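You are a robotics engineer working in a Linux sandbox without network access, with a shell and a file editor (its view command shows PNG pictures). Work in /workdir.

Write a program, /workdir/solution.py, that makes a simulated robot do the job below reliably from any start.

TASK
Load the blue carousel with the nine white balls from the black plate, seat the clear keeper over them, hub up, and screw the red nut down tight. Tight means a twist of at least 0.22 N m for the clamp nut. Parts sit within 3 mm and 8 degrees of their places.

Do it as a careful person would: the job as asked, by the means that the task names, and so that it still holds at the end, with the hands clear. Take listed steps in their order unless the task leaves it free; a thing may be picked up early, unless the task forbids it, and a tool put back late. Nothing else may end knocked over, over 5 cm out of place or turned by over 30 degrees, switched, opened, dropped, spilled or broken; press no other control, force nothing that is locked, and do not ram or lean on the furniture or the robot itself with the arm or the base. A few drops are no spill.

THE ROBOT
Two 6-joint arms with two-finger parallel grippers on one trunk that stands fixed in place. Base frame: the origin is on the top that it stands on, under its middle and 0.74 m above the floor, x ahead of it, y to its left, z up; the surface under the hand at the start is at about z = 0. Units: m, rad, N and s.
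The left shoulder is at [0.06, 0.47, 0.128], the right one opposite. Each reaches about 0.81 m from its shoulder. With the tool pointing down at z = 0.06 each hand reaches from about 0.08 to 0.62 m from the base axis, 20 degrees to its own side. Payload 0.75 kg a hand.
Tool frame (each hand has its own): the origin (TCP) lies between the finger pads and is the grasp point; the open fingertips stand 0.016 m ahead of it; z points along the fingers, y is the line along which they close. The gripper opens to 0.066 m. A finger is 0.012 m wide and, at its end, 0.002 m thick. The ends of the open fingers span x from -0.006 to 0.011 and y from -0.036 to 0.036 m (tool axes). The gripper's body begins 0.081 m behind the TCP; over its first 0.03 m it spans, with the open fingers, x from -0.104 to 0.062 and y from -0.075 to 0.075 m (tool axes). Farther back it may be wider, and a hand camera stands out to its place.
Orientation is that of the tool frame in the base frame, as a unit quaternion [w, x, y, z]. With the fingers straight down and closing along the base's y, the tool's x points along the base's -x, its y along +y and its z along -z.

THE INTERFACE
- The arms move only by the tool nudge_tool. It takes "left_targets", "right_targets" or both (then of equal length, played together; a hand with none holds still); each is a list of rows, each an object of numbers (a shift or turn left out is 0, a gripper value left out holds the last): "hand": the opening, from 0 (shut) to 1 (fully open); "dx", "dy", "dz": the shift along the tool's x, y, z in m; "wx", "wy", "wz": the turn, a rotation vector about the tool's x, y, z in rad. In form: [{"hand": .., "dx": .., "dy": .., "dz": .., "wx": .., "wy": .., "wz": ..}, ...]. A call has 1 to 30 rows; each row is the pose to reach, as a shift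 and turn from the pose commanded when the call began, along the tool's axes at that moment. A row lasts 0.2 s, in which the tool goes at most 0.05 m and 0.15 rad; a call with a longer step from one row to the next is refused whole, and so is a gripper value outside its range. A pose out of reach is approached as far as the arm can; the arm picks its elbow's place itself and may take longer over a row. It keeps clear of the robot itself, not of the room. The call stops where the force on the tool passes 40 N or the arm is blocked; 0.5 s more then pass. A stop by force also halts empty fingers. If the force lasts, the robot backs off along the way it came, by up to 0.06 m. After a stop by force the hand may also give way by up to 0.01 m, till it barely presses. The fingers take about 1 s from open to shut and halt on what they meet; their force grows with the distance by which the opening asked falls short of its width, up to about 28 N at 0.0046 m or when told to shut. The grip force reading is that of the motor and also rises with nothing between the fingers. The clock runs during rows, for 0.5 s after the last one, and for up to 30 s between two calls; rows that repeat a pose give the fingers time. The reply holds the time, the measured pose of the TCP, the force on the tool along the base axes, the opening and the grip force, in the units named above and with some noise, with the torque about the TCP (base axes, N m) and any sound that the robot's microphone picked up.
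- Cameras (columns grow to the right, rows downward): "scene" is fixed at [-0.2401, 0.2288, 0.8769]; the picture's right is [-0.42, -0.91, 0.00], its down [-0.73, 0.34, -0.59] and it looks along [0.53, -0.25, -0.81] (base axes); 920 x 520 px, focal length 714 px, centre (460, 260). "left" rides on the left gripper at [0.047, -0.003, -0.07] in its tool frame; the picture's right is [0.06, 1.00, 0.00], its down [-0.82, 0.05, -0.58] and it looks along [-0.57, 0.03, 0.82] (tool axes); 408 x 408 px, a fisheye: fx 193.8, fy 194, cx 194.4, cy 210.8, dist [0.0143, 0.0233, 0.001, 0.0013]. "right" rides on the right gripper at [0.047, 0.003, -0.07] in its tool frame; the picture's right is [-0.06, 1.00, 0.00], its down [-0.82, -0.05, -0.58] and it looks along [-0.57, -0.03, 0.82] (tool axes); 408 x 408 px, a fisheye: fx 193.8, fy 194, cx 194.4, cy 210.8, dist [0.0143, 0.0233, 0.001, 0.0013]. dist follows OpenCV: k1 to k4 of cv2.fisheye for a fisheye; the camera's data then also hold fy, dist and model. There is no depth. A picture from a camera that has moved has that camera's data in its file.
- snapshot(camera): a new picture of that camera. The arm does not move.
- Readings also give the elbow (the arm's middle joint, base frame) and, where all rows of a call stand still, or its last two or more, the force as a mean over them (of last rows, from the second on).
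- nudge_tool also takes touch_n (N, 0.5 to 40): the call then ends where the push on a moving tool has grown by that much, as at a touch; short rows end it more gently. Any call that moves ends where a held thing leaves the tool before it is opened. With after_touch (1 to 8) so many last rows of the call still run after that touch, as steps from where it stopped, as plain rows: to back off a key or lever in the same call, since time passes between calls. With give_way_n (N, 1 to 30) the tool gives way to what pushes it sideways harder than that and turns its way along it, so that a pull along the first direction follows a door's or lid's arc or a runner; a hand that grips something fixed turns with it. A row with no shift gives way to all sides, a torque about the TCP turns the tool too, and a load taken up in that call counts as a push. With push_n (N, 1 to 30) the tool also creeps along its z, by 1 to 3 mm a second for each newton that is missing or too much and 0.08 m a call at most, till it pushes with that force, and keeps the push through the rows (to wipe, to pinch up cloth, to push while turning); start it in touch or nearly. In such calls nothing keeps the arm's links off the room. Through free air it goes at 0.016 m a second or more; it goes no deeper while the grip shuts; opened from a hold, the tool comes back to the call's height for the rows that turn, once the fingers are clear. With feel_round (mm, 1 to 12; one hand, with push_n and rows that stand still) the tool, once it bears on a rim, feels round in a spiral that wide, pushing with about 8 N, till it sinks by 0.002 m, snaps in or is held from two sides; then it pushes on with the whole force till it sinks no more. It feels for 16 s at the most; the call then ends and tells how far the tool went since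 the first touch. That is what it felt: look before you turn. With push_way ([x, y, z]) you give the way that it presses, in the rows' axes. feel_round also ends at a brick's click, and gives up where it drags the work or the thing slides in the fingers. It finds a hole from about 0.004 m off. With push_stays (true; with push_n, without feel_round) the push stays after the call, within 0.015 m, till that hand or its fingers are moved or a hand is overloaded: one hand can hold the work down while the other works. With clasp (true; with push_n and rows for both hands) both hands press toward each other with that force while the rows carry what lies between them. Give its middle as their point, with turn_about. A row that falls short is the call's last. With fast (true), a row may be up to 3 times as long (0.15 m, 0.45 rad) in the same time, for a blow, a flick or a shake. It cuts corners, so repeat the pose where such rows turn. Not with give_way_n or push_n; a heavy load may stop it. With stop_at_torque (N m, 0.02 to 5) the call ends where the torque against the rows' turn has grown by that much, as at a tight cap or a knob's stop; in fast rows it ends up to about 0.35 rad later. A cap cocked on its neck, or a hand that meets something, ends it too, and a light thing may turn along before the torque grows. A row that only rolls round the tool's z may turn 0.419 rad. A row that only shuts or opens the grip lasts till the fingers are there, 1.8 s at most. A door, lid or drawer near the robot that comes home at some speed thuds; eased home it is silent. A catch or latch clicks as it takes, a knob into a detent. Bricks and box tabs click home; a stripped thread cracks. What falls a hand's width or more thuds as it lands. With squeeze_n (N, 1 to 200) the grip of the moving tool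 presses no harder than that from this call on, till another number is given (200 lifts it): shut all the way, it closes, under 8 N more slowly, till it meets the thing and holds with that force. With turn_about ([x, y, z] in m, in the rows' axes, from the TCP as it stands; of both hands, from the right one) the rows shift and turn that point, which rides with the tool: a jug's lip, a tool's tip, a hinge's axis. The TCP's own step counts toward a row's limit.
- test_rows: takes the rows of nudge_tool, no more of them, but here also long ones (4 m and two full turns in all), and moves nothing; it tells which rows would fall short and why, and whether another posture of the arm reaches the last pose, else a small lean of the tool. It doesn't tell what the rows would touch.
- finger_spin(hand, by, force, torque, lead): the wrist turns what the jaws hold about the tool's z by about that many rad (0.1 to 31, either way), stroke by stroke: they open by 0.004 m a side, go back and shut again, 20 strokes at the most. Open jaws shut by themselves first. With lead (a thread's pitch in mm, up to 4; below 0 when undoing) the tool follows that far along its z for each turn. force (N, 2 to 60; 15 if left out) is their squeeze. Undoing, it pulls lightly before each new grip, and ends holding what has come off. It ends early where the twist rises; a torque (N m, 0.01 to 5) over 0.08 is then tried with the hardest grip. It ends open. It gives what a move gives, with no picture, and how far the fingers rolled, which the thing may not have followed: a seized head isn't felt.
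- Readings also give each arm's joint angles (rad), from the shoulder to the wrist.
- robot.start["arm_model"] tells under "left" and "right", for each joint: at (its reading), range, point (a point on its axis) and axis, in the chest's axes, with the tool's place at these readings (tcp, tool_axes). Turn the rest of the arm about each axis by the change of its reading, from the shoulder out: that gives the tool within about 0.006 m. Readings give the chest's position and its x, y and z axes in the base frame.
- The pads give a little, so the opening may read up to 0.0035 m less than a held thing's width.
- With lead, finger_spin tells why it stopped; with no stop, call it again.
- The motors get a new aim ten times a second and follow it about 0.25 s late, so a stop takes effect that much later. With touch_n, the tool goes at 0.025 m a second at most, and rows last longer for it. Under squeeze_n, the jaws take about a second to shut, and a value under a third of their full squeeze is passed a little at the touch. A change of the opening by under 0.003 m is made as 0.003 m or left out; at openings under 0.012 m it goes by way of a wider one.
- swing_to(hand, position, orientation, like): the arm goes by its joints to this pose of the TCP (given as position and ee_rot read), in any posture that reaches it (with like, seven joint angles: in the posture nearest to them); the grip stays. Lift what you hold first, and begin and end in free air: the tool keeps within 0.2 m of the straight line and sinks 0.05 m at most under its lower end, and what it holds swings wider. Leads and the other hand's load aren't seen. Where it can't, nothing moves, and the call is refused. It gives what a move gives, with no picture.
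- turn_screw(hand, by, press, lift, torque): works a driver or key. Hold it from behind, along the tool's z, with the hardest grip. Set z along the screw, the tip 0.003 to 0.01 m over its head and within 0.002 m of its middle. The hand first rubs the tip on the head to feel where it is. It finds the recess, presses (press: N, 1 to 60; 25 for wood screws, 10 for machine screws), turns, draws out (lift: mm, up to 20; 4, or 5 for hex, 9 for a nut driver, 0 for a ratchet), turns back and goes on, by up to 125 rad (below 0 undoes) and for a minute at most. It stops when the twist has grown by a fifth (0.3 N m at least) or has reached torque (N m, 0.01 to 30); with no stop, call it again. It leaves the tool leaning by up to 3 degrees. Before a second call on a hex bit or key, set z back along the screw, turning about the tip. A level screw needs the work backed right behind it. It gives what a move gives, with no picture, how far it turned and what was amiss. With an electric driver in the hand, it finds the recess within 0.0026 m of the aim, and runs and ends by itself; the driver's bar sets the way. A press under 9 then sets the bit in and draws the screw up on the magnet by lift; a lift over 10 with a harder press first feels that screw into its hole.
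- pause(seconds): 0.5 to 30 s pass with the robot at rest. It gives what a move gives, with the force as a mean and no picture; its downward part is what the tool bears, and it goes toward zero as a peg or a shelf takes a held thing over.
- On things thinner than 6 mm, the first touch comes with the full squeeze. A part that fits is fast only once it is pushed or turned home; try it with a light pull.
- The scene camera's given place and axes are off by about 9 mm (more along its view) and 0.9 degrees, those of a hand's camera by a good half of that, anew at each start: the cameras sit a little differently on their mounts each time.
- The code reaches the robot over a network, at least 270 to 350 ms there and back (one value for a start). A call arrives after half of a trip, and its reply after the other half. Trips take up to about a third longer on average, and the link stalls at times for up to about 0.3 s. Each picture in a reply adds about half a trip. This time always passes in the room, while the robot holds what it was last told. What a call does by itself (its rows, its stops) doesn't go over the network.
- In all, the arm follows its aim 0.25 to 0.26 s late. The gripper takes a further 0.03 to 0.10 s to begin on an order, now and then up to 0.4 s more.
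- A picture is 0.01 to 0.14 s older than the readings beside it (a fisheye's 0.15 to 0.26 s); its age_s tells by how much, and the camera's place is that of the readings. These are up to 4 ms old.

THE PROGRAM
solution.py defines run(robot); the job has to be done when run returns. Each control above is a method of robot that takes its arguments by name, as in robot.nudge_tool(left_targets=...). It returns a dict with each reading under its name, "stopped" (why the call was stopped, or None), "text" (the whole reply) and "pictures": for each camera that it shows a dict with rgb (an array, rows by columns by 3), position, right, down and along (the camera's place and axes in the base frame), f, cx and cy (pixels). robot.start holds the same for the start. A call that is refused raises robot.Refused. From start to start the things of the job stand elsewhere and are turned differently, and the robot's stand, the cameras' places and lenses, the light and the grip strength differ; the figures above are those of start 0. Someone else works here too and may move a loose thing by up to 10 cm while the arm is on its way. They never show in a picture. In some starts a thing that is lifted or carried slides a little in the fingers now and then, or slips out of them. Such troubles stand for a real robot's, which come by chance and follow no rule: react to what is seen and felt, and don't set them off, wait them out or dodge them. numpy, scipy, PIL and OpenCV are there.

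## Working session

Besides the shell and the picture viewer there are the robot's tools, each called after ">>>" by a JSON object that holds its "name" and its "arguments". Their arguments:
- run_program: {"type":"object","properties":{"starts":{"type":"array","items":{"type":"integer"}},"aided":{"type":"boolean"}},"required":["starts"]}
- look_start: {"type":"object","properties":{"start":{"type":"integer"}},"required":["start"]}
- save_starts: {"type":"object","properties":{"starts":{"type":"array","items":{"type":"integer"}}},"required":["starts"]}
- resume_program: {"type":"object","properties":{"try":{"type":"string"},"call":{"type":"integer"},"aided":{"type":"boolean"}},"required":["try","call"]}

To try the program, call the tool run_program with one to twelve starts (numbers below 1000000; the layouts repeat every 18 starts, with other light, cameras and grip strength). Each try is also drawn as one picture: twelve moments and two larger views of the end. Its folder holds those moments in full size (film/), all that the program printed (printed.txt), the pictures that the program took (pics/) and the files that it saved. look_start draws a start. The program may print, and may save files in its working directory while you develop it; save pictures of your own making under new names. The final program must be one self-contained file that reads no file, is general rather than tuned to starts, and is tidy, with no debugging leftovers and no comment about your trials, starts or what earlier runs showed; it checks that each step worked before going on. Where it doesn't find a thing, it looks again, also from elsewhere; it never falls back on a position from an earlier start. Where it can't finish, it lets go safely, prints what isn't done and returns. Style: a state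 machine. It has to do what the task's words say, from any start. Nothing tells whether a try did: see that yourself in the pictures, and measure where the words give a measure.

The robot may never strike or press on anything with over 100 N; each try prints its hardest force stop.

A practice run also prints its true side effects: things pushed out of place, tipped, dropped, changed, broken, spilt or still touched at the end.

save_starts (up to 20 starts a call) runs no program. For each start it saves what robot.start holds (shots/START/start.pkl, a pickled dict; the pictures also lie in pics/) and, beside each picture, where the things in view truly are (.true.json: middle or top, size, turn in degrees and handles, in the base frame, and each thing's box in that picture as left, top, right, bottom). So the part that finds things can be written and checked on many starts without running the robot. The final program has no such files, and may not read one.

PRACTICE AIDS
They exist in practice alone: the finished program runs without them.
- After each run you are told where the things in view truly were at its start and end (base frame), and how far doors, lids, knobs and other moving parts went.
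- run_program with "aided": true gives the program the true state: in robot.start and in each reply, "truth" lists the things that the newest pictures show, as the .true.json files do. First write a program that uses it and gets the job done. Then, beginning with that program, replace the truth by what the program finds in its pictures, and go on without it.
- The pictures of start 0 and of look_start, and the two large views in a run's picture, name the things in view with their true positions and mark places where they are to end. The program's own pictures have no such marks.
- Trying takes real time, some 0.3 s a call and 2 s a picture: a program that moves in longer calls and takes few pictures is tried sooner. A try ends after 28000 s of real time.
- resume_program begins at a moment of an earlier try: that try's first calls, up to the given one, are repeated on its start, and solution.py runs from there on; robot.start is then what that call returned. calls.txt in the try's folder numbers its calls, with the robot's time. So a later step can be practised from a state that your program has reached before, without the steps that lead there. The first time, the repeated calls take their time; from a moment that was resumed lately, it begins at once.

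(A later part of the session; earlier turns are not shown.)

View /workdir/pics/m0.png

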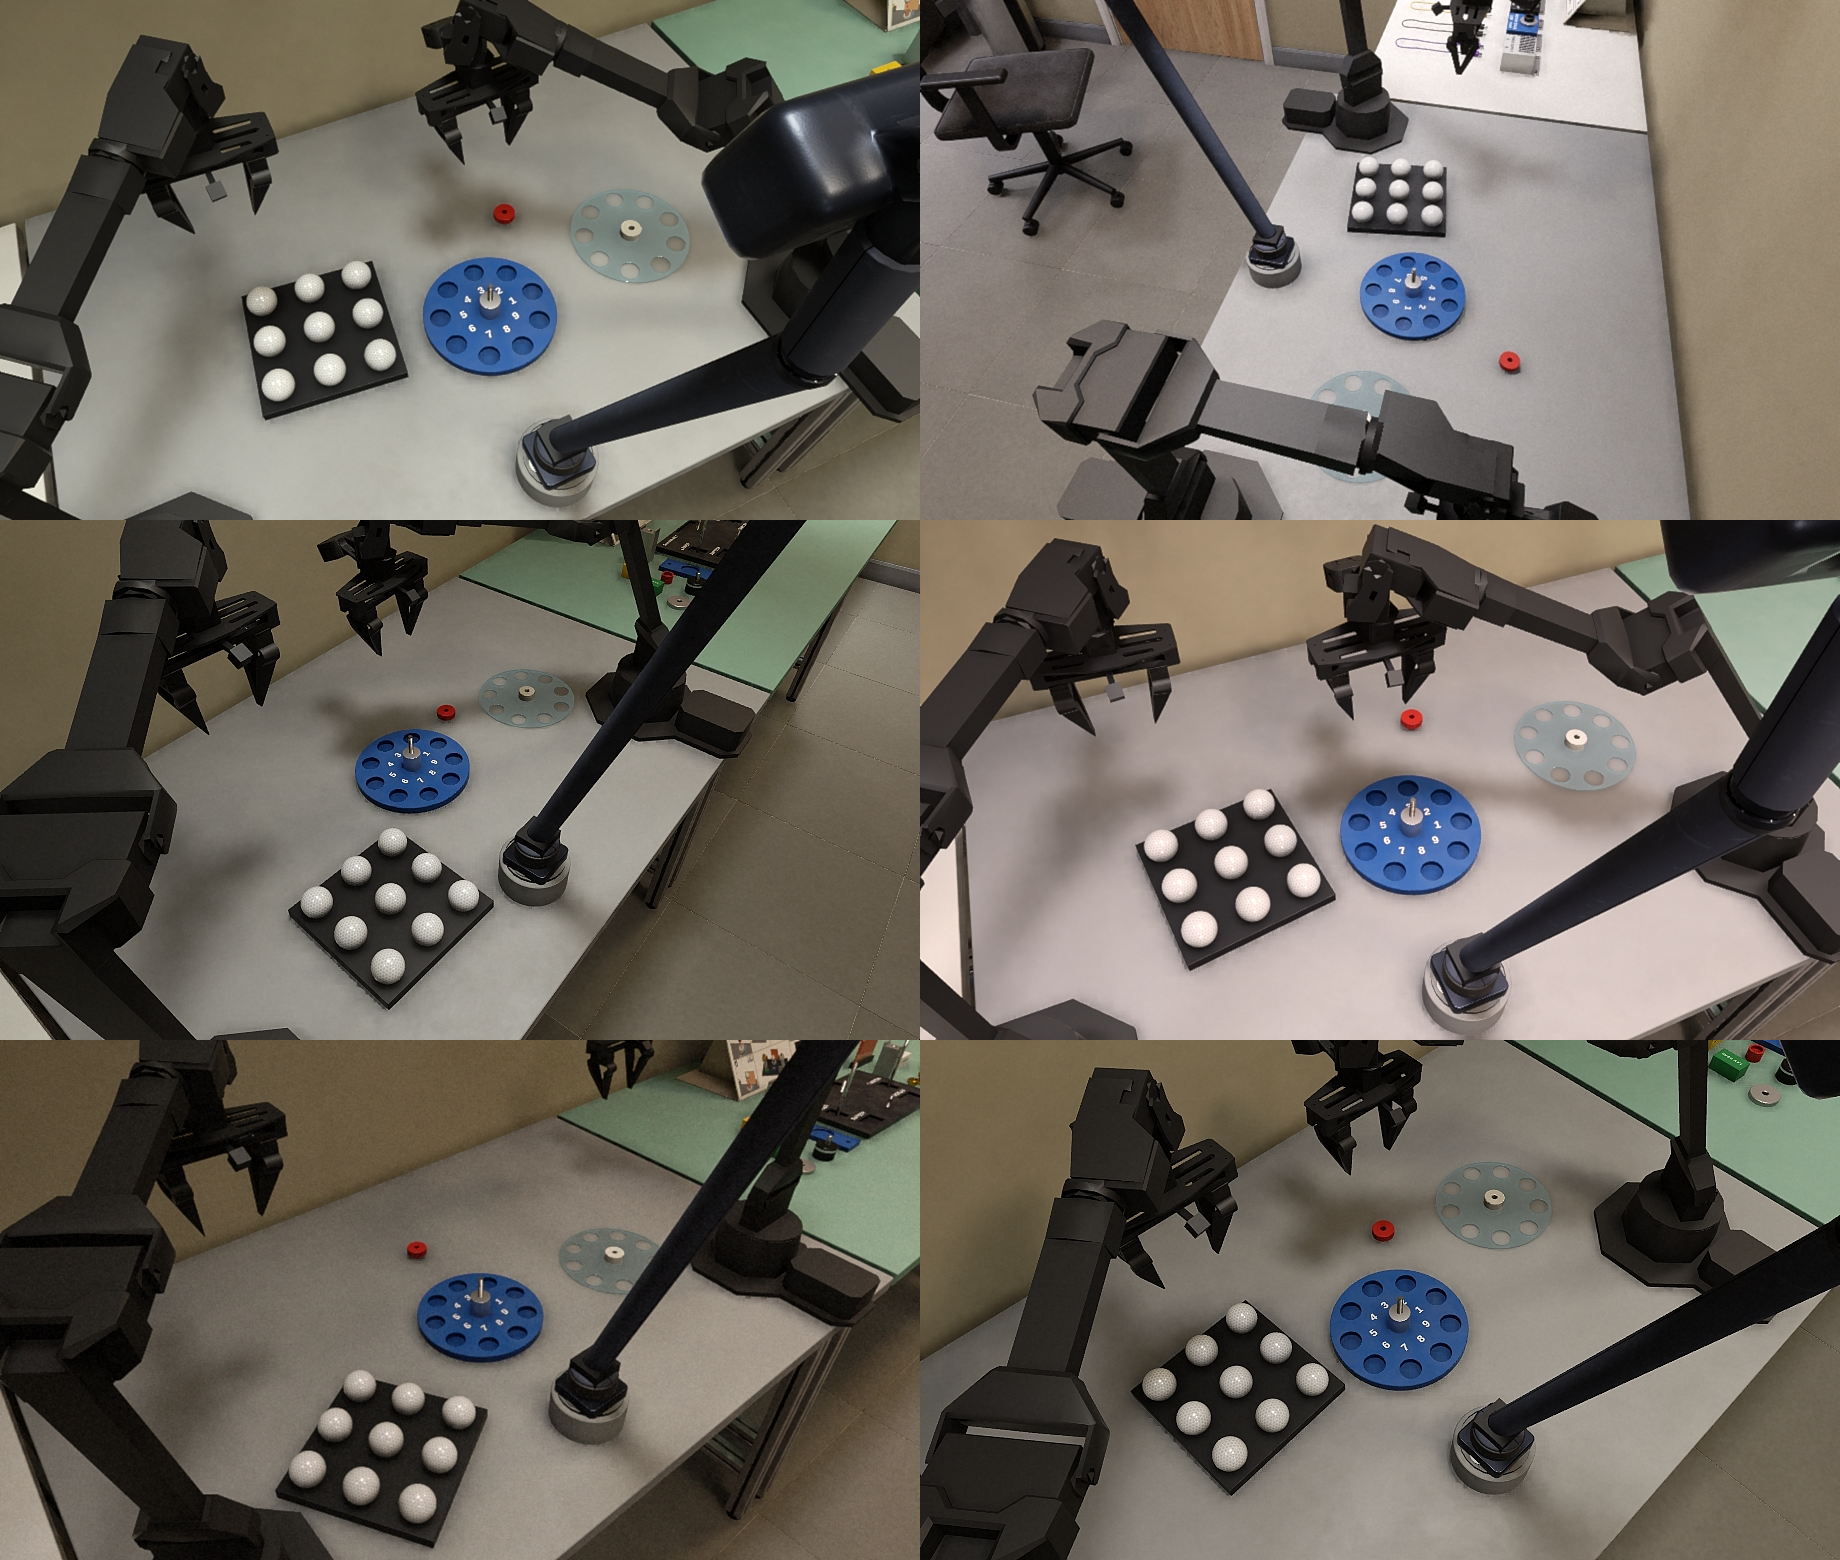

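View /workdir/pics/m1.png

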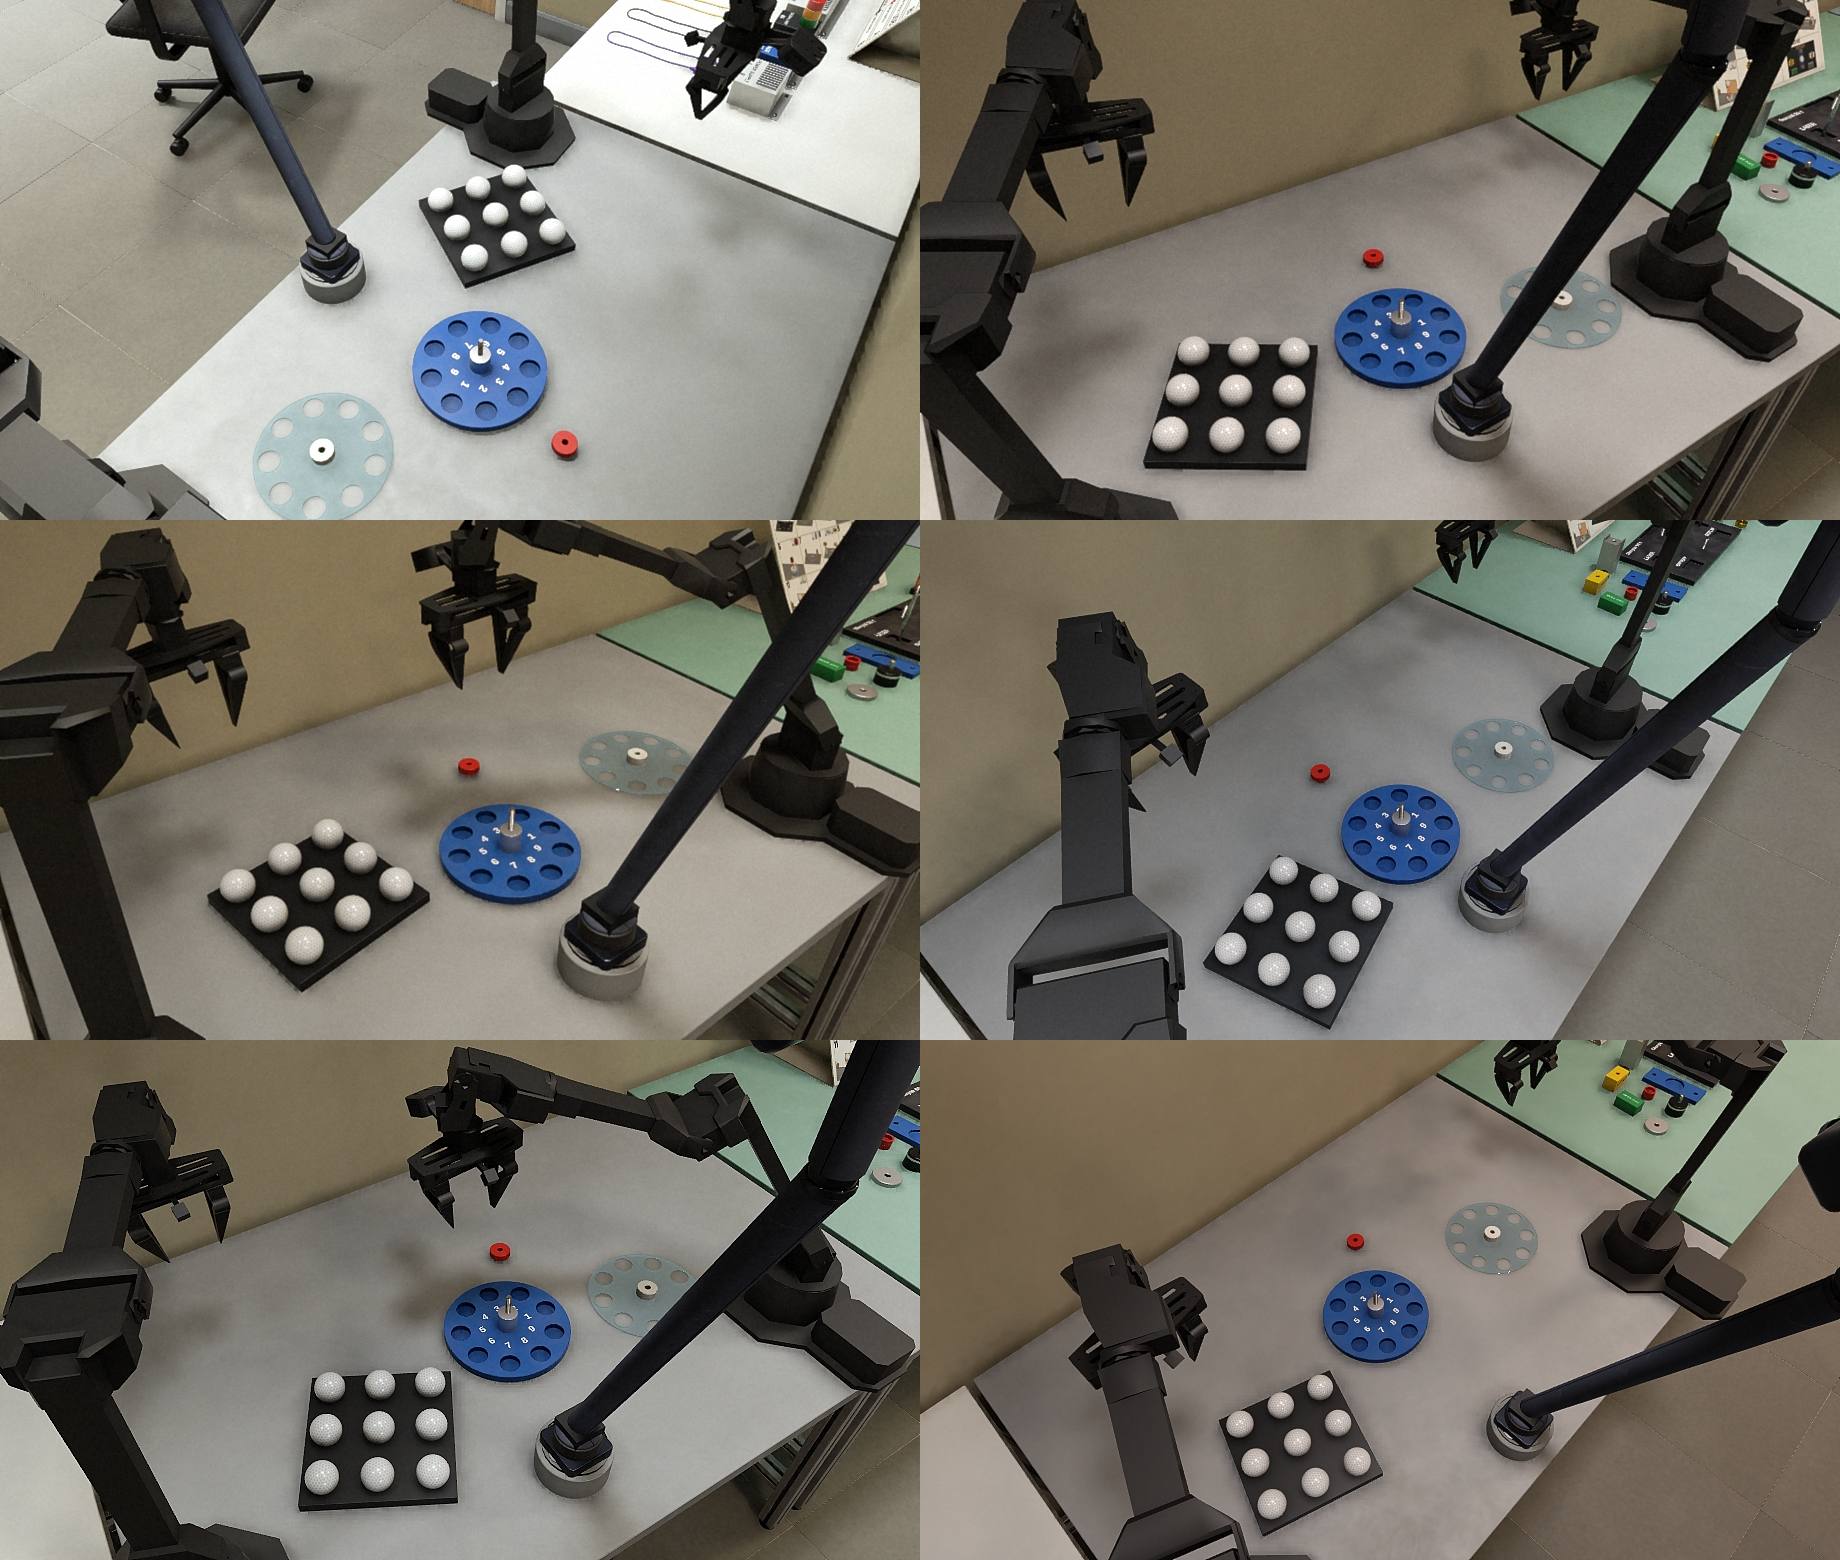

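View /workdir/pics/m2.png

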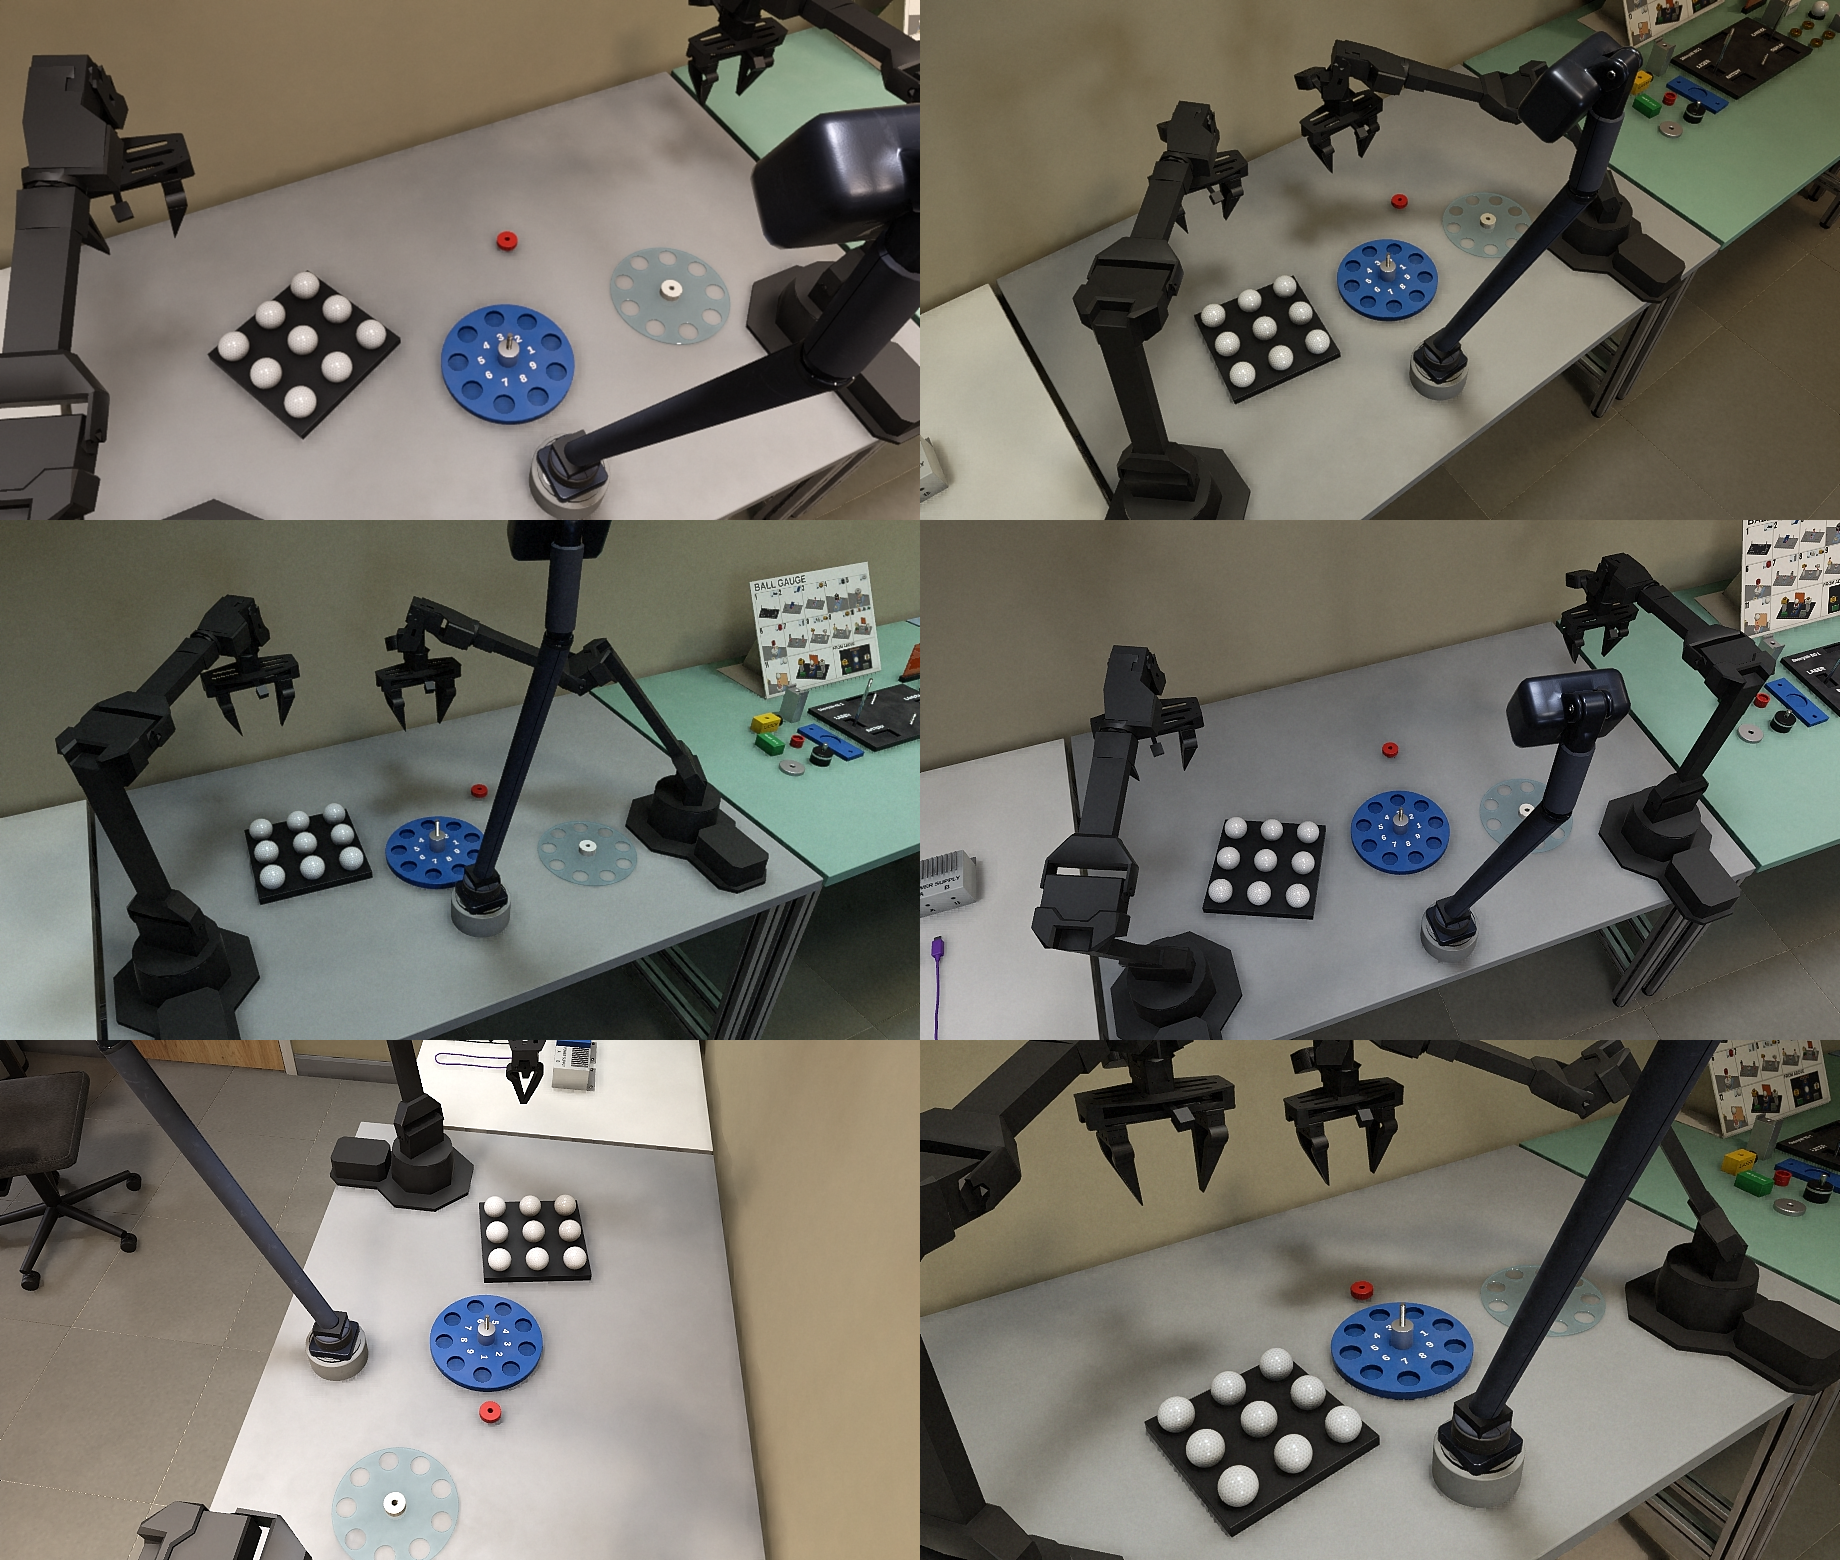

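```bash
cd /workdir; cat > solution.py <<'EOF'
import numpy as np, pickle, time
from scipy.spatial.transform import Rotation as Rot
LOG=[]
def R_of(q): return Rot.from_quat([q[1],q[2],q[3],q[0]]).as_matrix()
DOWN=np.diag([-1.,1,-1])
def down(yaw): return Rot.from_euler('z',yaw).as_matrix()@DOWN
class Arm:
    def __init__(s,robot,side):
        s.r=robot;s.side=side
        s.p=np.array(robot.start[side+'_position']);s.R=R_of(robot.start[side+'_ee_rot'])
    def go(s,p,R,hand=None,step=0.04,hold=0,**kw):
        d=s.R.T@(np.array(p)-s.p);w=Rot.from_matrix(s.R.T@R).as_rotvec()
        n=max(1,int(np.ceil(max(np.linalg.norm(d)/step,np.linalg.norm(w)/0.13))))
        rows=[]
        for i in list(range(1,n+1))+[n]*hold:
            a=i/n
            r=dict(zip(('dx','dy','dz','wx','wy','wz'),map(float,np.r_[d*a,w*a])))
            if hand is not None:r['hand']=hand
            rows.append(r)
        t=time.time()
        o=s.r.nudge_tool(**{s.side+'_targets':rows},**kw)
        s.p=np.array(p,float);s.R=R
        LOG.append((s.side,s.p,s.R,o))
        print('CMD',s.side,s.p.round(4),'err',(np.array(o[s.side+'_position'])-s.p).round(4),np.degrees(Rot.from_matrix(R_of(o[s.side+'_ee_rot'])@R.T).as_rotvec()).round(2),'F',o[s.side+'_contact_force'],'t',o['time_s'],'real',round(time.time()-t,2),list(o.get('pictures',{})))
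        return o
def run(robot):
    print([k for k in dir(robot) if not k.startswith('_')])
    print(robot.start.keys()); print(robot.start.get('truth'))
    T={t['name']:t for t in robot.start['truth']} if isinstance(robot.start['truth'],list) else None
    r=Arm(robot,'right'); l=Arm(robot,'left')
    c=np.array([0.238,-0.023,0])
    o=r.go(c+[0,0,0.2],down(0))
    print(o['text']);print(o.keys())
    o=robot.snapshot(camera='right');print(o['text']);print(o.keys());LOG.append(('snap',0,0,o))
    o=r.go(c+[0,0,0.12],down(0))
    o=robot.snapshot(camera='right');LOG.append(('snap',0,0,o))
    o=r.go(c+[0.09,0,0.07],down(0))
    o=robot.snapshot(camera='right');LOG.append(('snap',0,0,o))
    o=r.go([0.395,-0.126,0.07],down(0))
    o=robot.snapshot(camera='right');LOG.append(('snap',0,0,o))
    o=r.go([0.395,-0.126,0.04],down(0))
    o=robot.snapshot(camera='right');LOG.append(('snap',0,0,o))
    o=r.go([0.28,-0.289,0.1],down(0))
    o=robot.snapshot(camera='right');LOG.append(('snap',0,0,o))
    o=r.go([0.28,-0.289,0.045],down(0))
    o=robot.snapshot(camera='right');LOG.append(('snap',0,0,o))
    o=l.go([0.308,0.209,0.12],down(0))
    o=robot.snapshot(camera='left');LOG.append(('snap',0,0,o))
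    o=l.go([0.308,0.209,0.08],down(0))
    o=robot.snapshot(camera='left');LOG.append(('snap',0,0,o))
    for h in (0.75,0.5,0.25,0):
        o=l.go([0.308,0.209,0.12],down(0),hand=h,hold=4)
        print(o['left_gripper_width'],o['left_grasp_force'])
        o=robot.snapshot(camera='left');LOG.append(('snap',0,0,o))
    o=robot.pause(seconds=1);print(o['text'])
    o=robot.test_rows(left_targets=[{'dx':-0.6}]);print(o)
    pickle.dump(LOG,open('log.pkl','wb'))
EOF
```

```text
(no output)
```

>>> {"name": "run_program", "arguments": {"starts": [0], "aided": true}}

```text
start 0: the program ran to its end; ended at 31 s after 28 calls; force stops 0; side effects: none; picture: runs/002_start0/film.png
truly, at the start (base frame, m): scan carousel middle [0.238, -0.023, 0.041], turned -86.0 degrees; sample ball middle [0.246, 0.286, 0.031], turned -96.0 degrees; sample ball middle [0.238, 0.217, 0.031], turned -96.0 degrees; sample ball middle [0.23, 0.147, 0.031], turned -96.0 degrees; sample ball middle [0.315, 0.279, 0.031], turned -96.0 degrees; sample ball middle [0.308, 0.209, 0.031], turned -96.0 degrees; sample ball middle [0.3, 0.14, 0.031], turned -96.0 degrees; sample ball middle [0.385, 0.271, 0.031], turned -96.0 degrees; sample ball middle [0.377, 0.202, 0.031], turned -96.0 degrees; sample ball middle [0.37, 0.132, 0.031], turned -96.0 degrees; ball keeper middle [0.28, -0.289, 0.009], turned -52.0 degrees; clamp nut middle [0.395, -0.126, 0.009], turned -157.0 degrees; pocket plate middle [0.308, 0.209, 0.008], turned -96.0 degrees
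truly, at the end (base frame, m): scan carousel middle [0.238, -0.023, 0.041], turned -86.0 degrees; sample ball middle [0.246, 0.286, 0.031], turned -96.0 degrees; sample ball middle [0.238, 0.217, 0.031], turned -96.0 degrees; sample ball middle [0.23, 0.147, 0.031], turned -96.0 degrees; sample ball middle [0.315, 0.279, 0.031], turned -96.0 degrees; sample ball middle [0.308, 0.209, 0.031], turned -96.0 degrees; sample ball middle [0.3, 0.14, 0.031], turned -96.0 degrees; sample ball middle [0.385, 0.271, 0.031], turned -96.0 degrees; sample ball middle [0.377, 0.202, 0.031], turned -96.0 degrees; sample ball middle [0.37, 0.132, 0.031], turned -96.0 degrees; ball keeper middle [0.28, -0.289, 0.009], turned -52.0 degrees; clamp nut middle [0.395, -0.126, 0.009], turned -157.0 degrees; pocket plate middle [0.308, 0.209, 0.008], turned -96.0 degrees
t_torque: [-0.09, 0.08, 0.04]
right_gripper_width: 0.0661
right_grasp_force: 0.1
right_joint angles: [0.689, -0.042, 0.0, 2.269, 0.005, 0.906, 0.684]
right_elbow: [0.0961, -0.4401, 0.4302]
chest position: [-0.0002, -0.0, 0.128]
chest axes: [[1.0, 0.0, 0.0], [0.0, 1.0, 0.0], [0.0, 0.0, 1.0]]
{'stopped': None, 'text': 'left hand would fall short: row 1 (row 1: the arm is stretched; short by 0.339 m and 0.0 rad; no clear posture reaches the last pose from here)', 'left hand would fall short': 'row 1 (row 1: the arm is stretched; short by 0.339 m and 0.0 rad; no clear posture reaches the last pose from here)', 'truth': [{'name': 'scan carousel', 'centre': [0.238, -0.023, 0.041], 'size': [0.193, 0.194, 0.082], 'yaw': -86.0, 'tilt': 0, 'foot_top_z': [0.0, 0.082]}, {'name': 'sample ball', 'centre': [0.246, 0.286, 0.031], 'size': [0.043, 0.043, 0.043], 'yaw': -96.0, 'tilt': 0, 'foot_top_z': [0.009, 0.052]}, {'name': 'sample ball',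 'centre': [0.238, 0.217, 0.031], 'size': [0.043, 0.043, 0.043], 'yaw': -96.0, 'tilt': 0, 'foot_top_z': [0.009, 0.052]}, {'name': 'sample ball', 'centre': [0.23, 0.147, 0.031], 'size': [0.043, 0.043, 0.043], 'yaw': -96.0, 'tilt': 0, 'foot_top_z': [0.009, 0.052]}, {'name': 'sample ball', 'centre': [0.315, 0.279, 0.031], 'size': [0.043, 0.043, 0.043], 'yaw': -96.0, 'tilt': 0, 'foot_top_z': [0.009, 0.052]}, {'name': 'sample ball', 'centre': [0.308, 0.209, 0.031], 'size': [0.043, 0.043, 0.043], 'yaw': -96.0, 'tilt': 0, 'foot_top_z': [0.009, 0.052]}, {'name': 'sample ball', 'centre': [0.3, 0.14, 0.031], 'size': [0.043, 0.043, 0.043], 'yaw': -96.0, 'tilt': 0, 'foot_top_z': [0.009, 0.052]}, {'name': 'sample ball', 'centre': [0.385, 0.271, 0.031], 'size': [0.043, 0.043, 0.043], 'yaw': -96.0, 'tilt': 0, 'foot_top_z': [0.009, 0.052]}, {'name': 'sample ball', 'centre': [0.377, 0.202, 0.031], 'size': [0.043, 0.043, 0.043], 'yaw': -96.0, 'tilt': 0, 'foot_top_z': [0.009, 0.052]}, {'name': 'sample ball', 'centre': [0.37, 0.132, 0.031], 'size': [0.043, 0.043, 0.043], 'yaw': -96.0, 'tilt': 0, 'foot_top_z': [0.009, 0.052]}, {'name': 'ball keeper', 'centre': [0.28, -0.289, 0.009], 'size': [0.185, 0.186, 0.018], 'yaw': -52.0, 'tilt': 0, 'foot_top_z': [0.0, 0.018]}, {'name': 'clamp nut', 'centre': [0.395, -0.126, 0.009], 'size': [0.034, 0.034, 0.017], 'yaw': -157.0, 'tilt': 0, 'foot_top_z': [0.0, 0.017]}, {'name': 'pocket plate', 'centre': [0.308, 0.209, 0.008], 'size': [0.2, 0.2, 0.016], 'yaw': -96.0, 'tilt': 0, 'foot_top_z': [0.0, 0.016]}], 'pictures': {}}
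```

```bash
cd /workdir; ls runs/002_start0 runs/002_start0/pics runs/002_start0/film; cut -c1-260 runs/002_start0/printed.txt | head -90; cat runs/002_start0/calls.txt | head -10 | cut -c1-200
```

```text
runs/002_start0:
calls.txt
film
film.png
log.pkl
pics
printed.txt
solution.py

runs/002_start0/film:
00_0s.png
01_5s.png
02_5s.png
03_12s.png
04_12s.png
05_18s.png
06_18s.png
07_23s.png
08_23s.png
09_28s.png
10_28s.png
11_31s.png

runs/002_start0/pics:
000_left.json
000_left.png
000_right.json
000_right.png
000_scene.json
000_scene.png
002_right.json
002_right.png
004_right.json
004_right.png
007_right.json
007_right.png
009_right.json
009_right.png
011_right.json
011_right.png
014_right.json
014_right.png
016_right.json
016_right.png
018_left.json
018_left.png
021_left.json
021_left.png
023_left.json
023_left.png
025_left.json
025_left.png
028_left.json
028_left.png
030_left.json
030_left.png
['Refused', 'start']
dict_keys(['stopped', 'text', 'time_s', 'left_position', 'left_ee_rot', 'left_contact_force', 'left_wrist_torque', 'left_gripper_width', 'left_grasp_force', 'left_joint angles', 'left_elbow', 'right_position', 'right_ee_rot', 'right_contact_force', 'right_wris
[{'name': 'scan carousel', 'centre': [0.238, -0.023, 0.041], 'size': [0.193, 0.194, 0.082], 'yaw': -86.0, 'tilt': 0, 'foot_top_z': [0.0, 0.082]}, {'name': 'sample ball', 'centre': [0.246, 0.286, 0.031], 'size': [0.043, 0.043, 0.043], 'yaw': -96.0, 'tilt': 0, '
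CMD right [ 0.238 -0.023  0.2  ] err [-0.0006  0.0028 -0.0066] [-0.92  0.23  0.46] F [8.2, 20.3, 5.1] t 1.3 real 1.23 []
time_s: 1.3
left_position: [0.322, 0.2677, 0.2995]
left_ee_rot: [-0.004, 0.001, 1.0, 0.005]
left_contact_force: [-2.2, 0.5, -0.8]
left_wrist_torque: [-0.05, 0.12, -0.04]
left_gripper_width: 0.0661
left_grasp_force: 0.0
left_joint angles: [0.658, -0.059, 0.0, 1.4, -0.003, 1.815, 0.654]
left_elbow: [0.0929, 0.445, 0.4311]
right_position: [0.2374, -0.0202, 0.1934]
right_ee_rot: [-0.002, -0.004, 1.0, -0.008]
right_contact_force: [8.2, 20.3, 5.1]
right_wrist_torque: [-0.13, 0.19, 0.06]
right_gripper_width: 0.0661
right_grasp_force: 0.2
right_joint angles: [1.196, 0.464, 0.0, 1.028, -0.002, 1.665, 1.187]
right_elbow: [0.1289, -0.2958, 0.3701]
right joints allow a turn about the tool's z of: [1.745, -4.189]
chest position: [-0.0002, -0.0, 0.128]
chest axes: [[1.0, 0.0, 0.0], [0.0, 1.0, 0.0], [0.0, 0.0, 1.0]]
dict_keys(['stopped', 'text', 'time_s', 'left_position', 'left_ee_rot', 'left_contact_force', 'left_wrist_torque', 'left_gripper_width', 'left_grasp_force', 'left_joint angles', 'left_elbow', 'right_position', 'right_ee_rot', 'right_contact_force', 'right_wris
taken
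dict_keys(['stopped', 'text', 'taken', 'truth', 'pictures'])
CMD right [ 0.238 -0.023  0.12 ] err [0.0001 0.0017 0.0025] [-0.11 -0.23  0.23] F [3.6, 7.9, 3.1] t 3.4 real 1.45 []
CMD right [ 0.328 -0.023  0.07 ] err [-0.0016 -0.0015  0.0014] [-0.46  0.   -0.23] F [-8.8, -14.1, -1.1] t 5.5 real 1.36 []
CMD right [ 0.395 -0.126  0.07 ] err [ 0.0024  0.0001 -0.0076] [-0.57  0.57 -0.23] F [13.2, 12.6, -0.9] t 7.6 real 1.33 []
CMD right [ 0.395 -0.126  0.04 ] err [0.0036 0.0014 0.0061] [ 0.46 -0.46 -0.11] F [2.0, 1.6, 3.9] t 9.2 real 0.98 []
CMD right [ 0.28  -0.289  0.1  ] err [ 0.0008  0.0044 -0.0017] [ 0.34 -0.23  0.11] F [6.0, 7.1, -0.3] t 11.8 real 1.77 []
CMD right [ 0.28  -0.289  0.045] err [0.002  0.0035 0.0053] [ 0.69 -0.57  0.23] F [1.0, 2.6, 4.0] t 13.6 real 1.03 []
CMD left [0.308 0.209 0.12 ] err [0.0038 0.0002 0.0042] [-0.34 -0.57  0.  ] F [1.4, 0.3, 3.8] t 16.1 real 1.76 []
CMD left [0.308 0.209 0.08 ] err [0.003  0.0009 0.004 ] [-0.46 -0.57  0.  ] F [1.7, -0.1, 5.2] t 17.7 real 0.95 []
CMD left [0.308 0.209 0.12 ] err [-0.0003  0.0021 -0.0097] [1.03 0.8  0.  ] F [0.5, 0.0, -5.6] t 20.1 real 1.6 []
0.05 0.0
CMD left [0.308 0.209 0.12 ] err [ 0.      0.0018 -0.0076] [0.69 0.57 0.11] F [5.8, -5.1, -2.6] t 22.7 real 1.66 []
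0.0329 0.0
CMD left [0.308 0.209 0.12 ] err [ 0.      0.0017 -0.0071] [0.69 0.57 0.11] F [0.5, -0.6, -4.5] t 25.3 real 1.74 []
0.0161 0.1
CMD left [0.308 0.209 0.12 ] err [ 0.      0.0016 -0.0065] [0.57 0.46 0.11] F [1.7, -0.5, -4.8] t 27.9 real 1.75 []
0.0 21.8
time_s: 30.3
left_position: [0.3081, 0.2104, 0.114]
left_ee_rot: [-0.004, -0.001, 1.0, 0.005]
left_contact_force: [1.8, -1.2, -3.4]
left_mean force: [1.21, -0.78, -3.9]
left_wrist_torque: [-0.22, -0.1, 0.02]
left_gripper_width: 0.0
left_grasp_force: 22.1
left_joint angles: [0.808, 0.077, 0.0, 1.866, 0.0, 1.213, 0.81]
left_elbow: [0.1171, 0.4099, 0.4228]
right_position: [0.2806, -0.287, 0.0477]
right_ee_rot: [0.003, -0.001, 1.0, 0.004]
right_contact_force: [-0.1, 0.1, 2.9]
right_mean force: [-0.6, -0.26, 2.08]
right_wrist_torque: [-0.09, 0.08, 0.04]
right_gripper_width: 0.0661
right_grasp_force: 0.1
right_joint angles: [0.689, -0.042, 0.0, 2.269, 0.005, 0.906, 0.684]
right_elbow: [0.0961, -0.4401, 0.4302]
chest position: [-0.0002, -0.0, 0.128]
chest axes: [[1.0, 0.0, 0.0], [0.0, 1.0, 0.0], [0.0, 0.0, 1.0]]
{'stopped': None, 'text': 'left hand would fall short: row 1 (row 1: the arm is stretched; short by 0.339 m and 0.0 rad; no clear posture reaches the last pose from here)', 'left hand would fall short': 'row 1 (row 1: the arm is stretched; short by 0.339 m and
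1 1.3 s nudge_tool
2 1.7 s snapshot
3 3.4 s nudge_tool
4 3.7 s snapshot
5 5.5 s nudge_tool
6 5.8 s snapshot
7 7.6 s nudge_tool
8 8.0 s snapshot
9 9.2 s nudge_tool
10 9.6 s snapshot
```

```bash
cd /workdir; cat > mont.py <<'EOF'
import sys,cv2,numpy as np
def mont(files,out,cols=3,scale=1.5):
    ims=[]
    for f in files:
        im=cv2.imread(f) if isinstance(f,str) else f
        im=cv2.resize(im,None,fx=scale,fy=scale,interpolation=cv2.INTER_CUBIC)
        if isinstance(f,str): cv2.putText(im,f.split('/')[-1],(3,im.shape[0]-6),0,0.5,(0,255,255),1)
        ims.append(im)
    h=max(i.shape[0] for i in ims);w=max(i.shape[1] for i in ims)
    rows=(len(ims)+cols-1)//cols
    M=np.zeros((rows*h,cols*w,3),np.uint8)
    for k,i in enumerate(ims): M[k//cols*h:k//cols*h+i.shape[0],k%cols*w:k%cols*w+i.shape[1]]=i
    cv2.imwrite(out,M)
if __name__=='__main__':
    mont(sys.argv[4:],sys.argv[1],int(sys.argv[2]),float(sys.argv[3]))
EOF
P=runs/002_start0/pics; python3 mont.py pics/a.png 3 1.6 $P/004_right.png $P/007_right.png $P/011_right.png $P/014_right.png $P/016_right.png $P/021_left.png;  python3 mont.py pics/b.png 4 1 $P/023_left.png $P/025_left.png $P/028_left.png $P/030_left.png
```

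```text
(no output)
```

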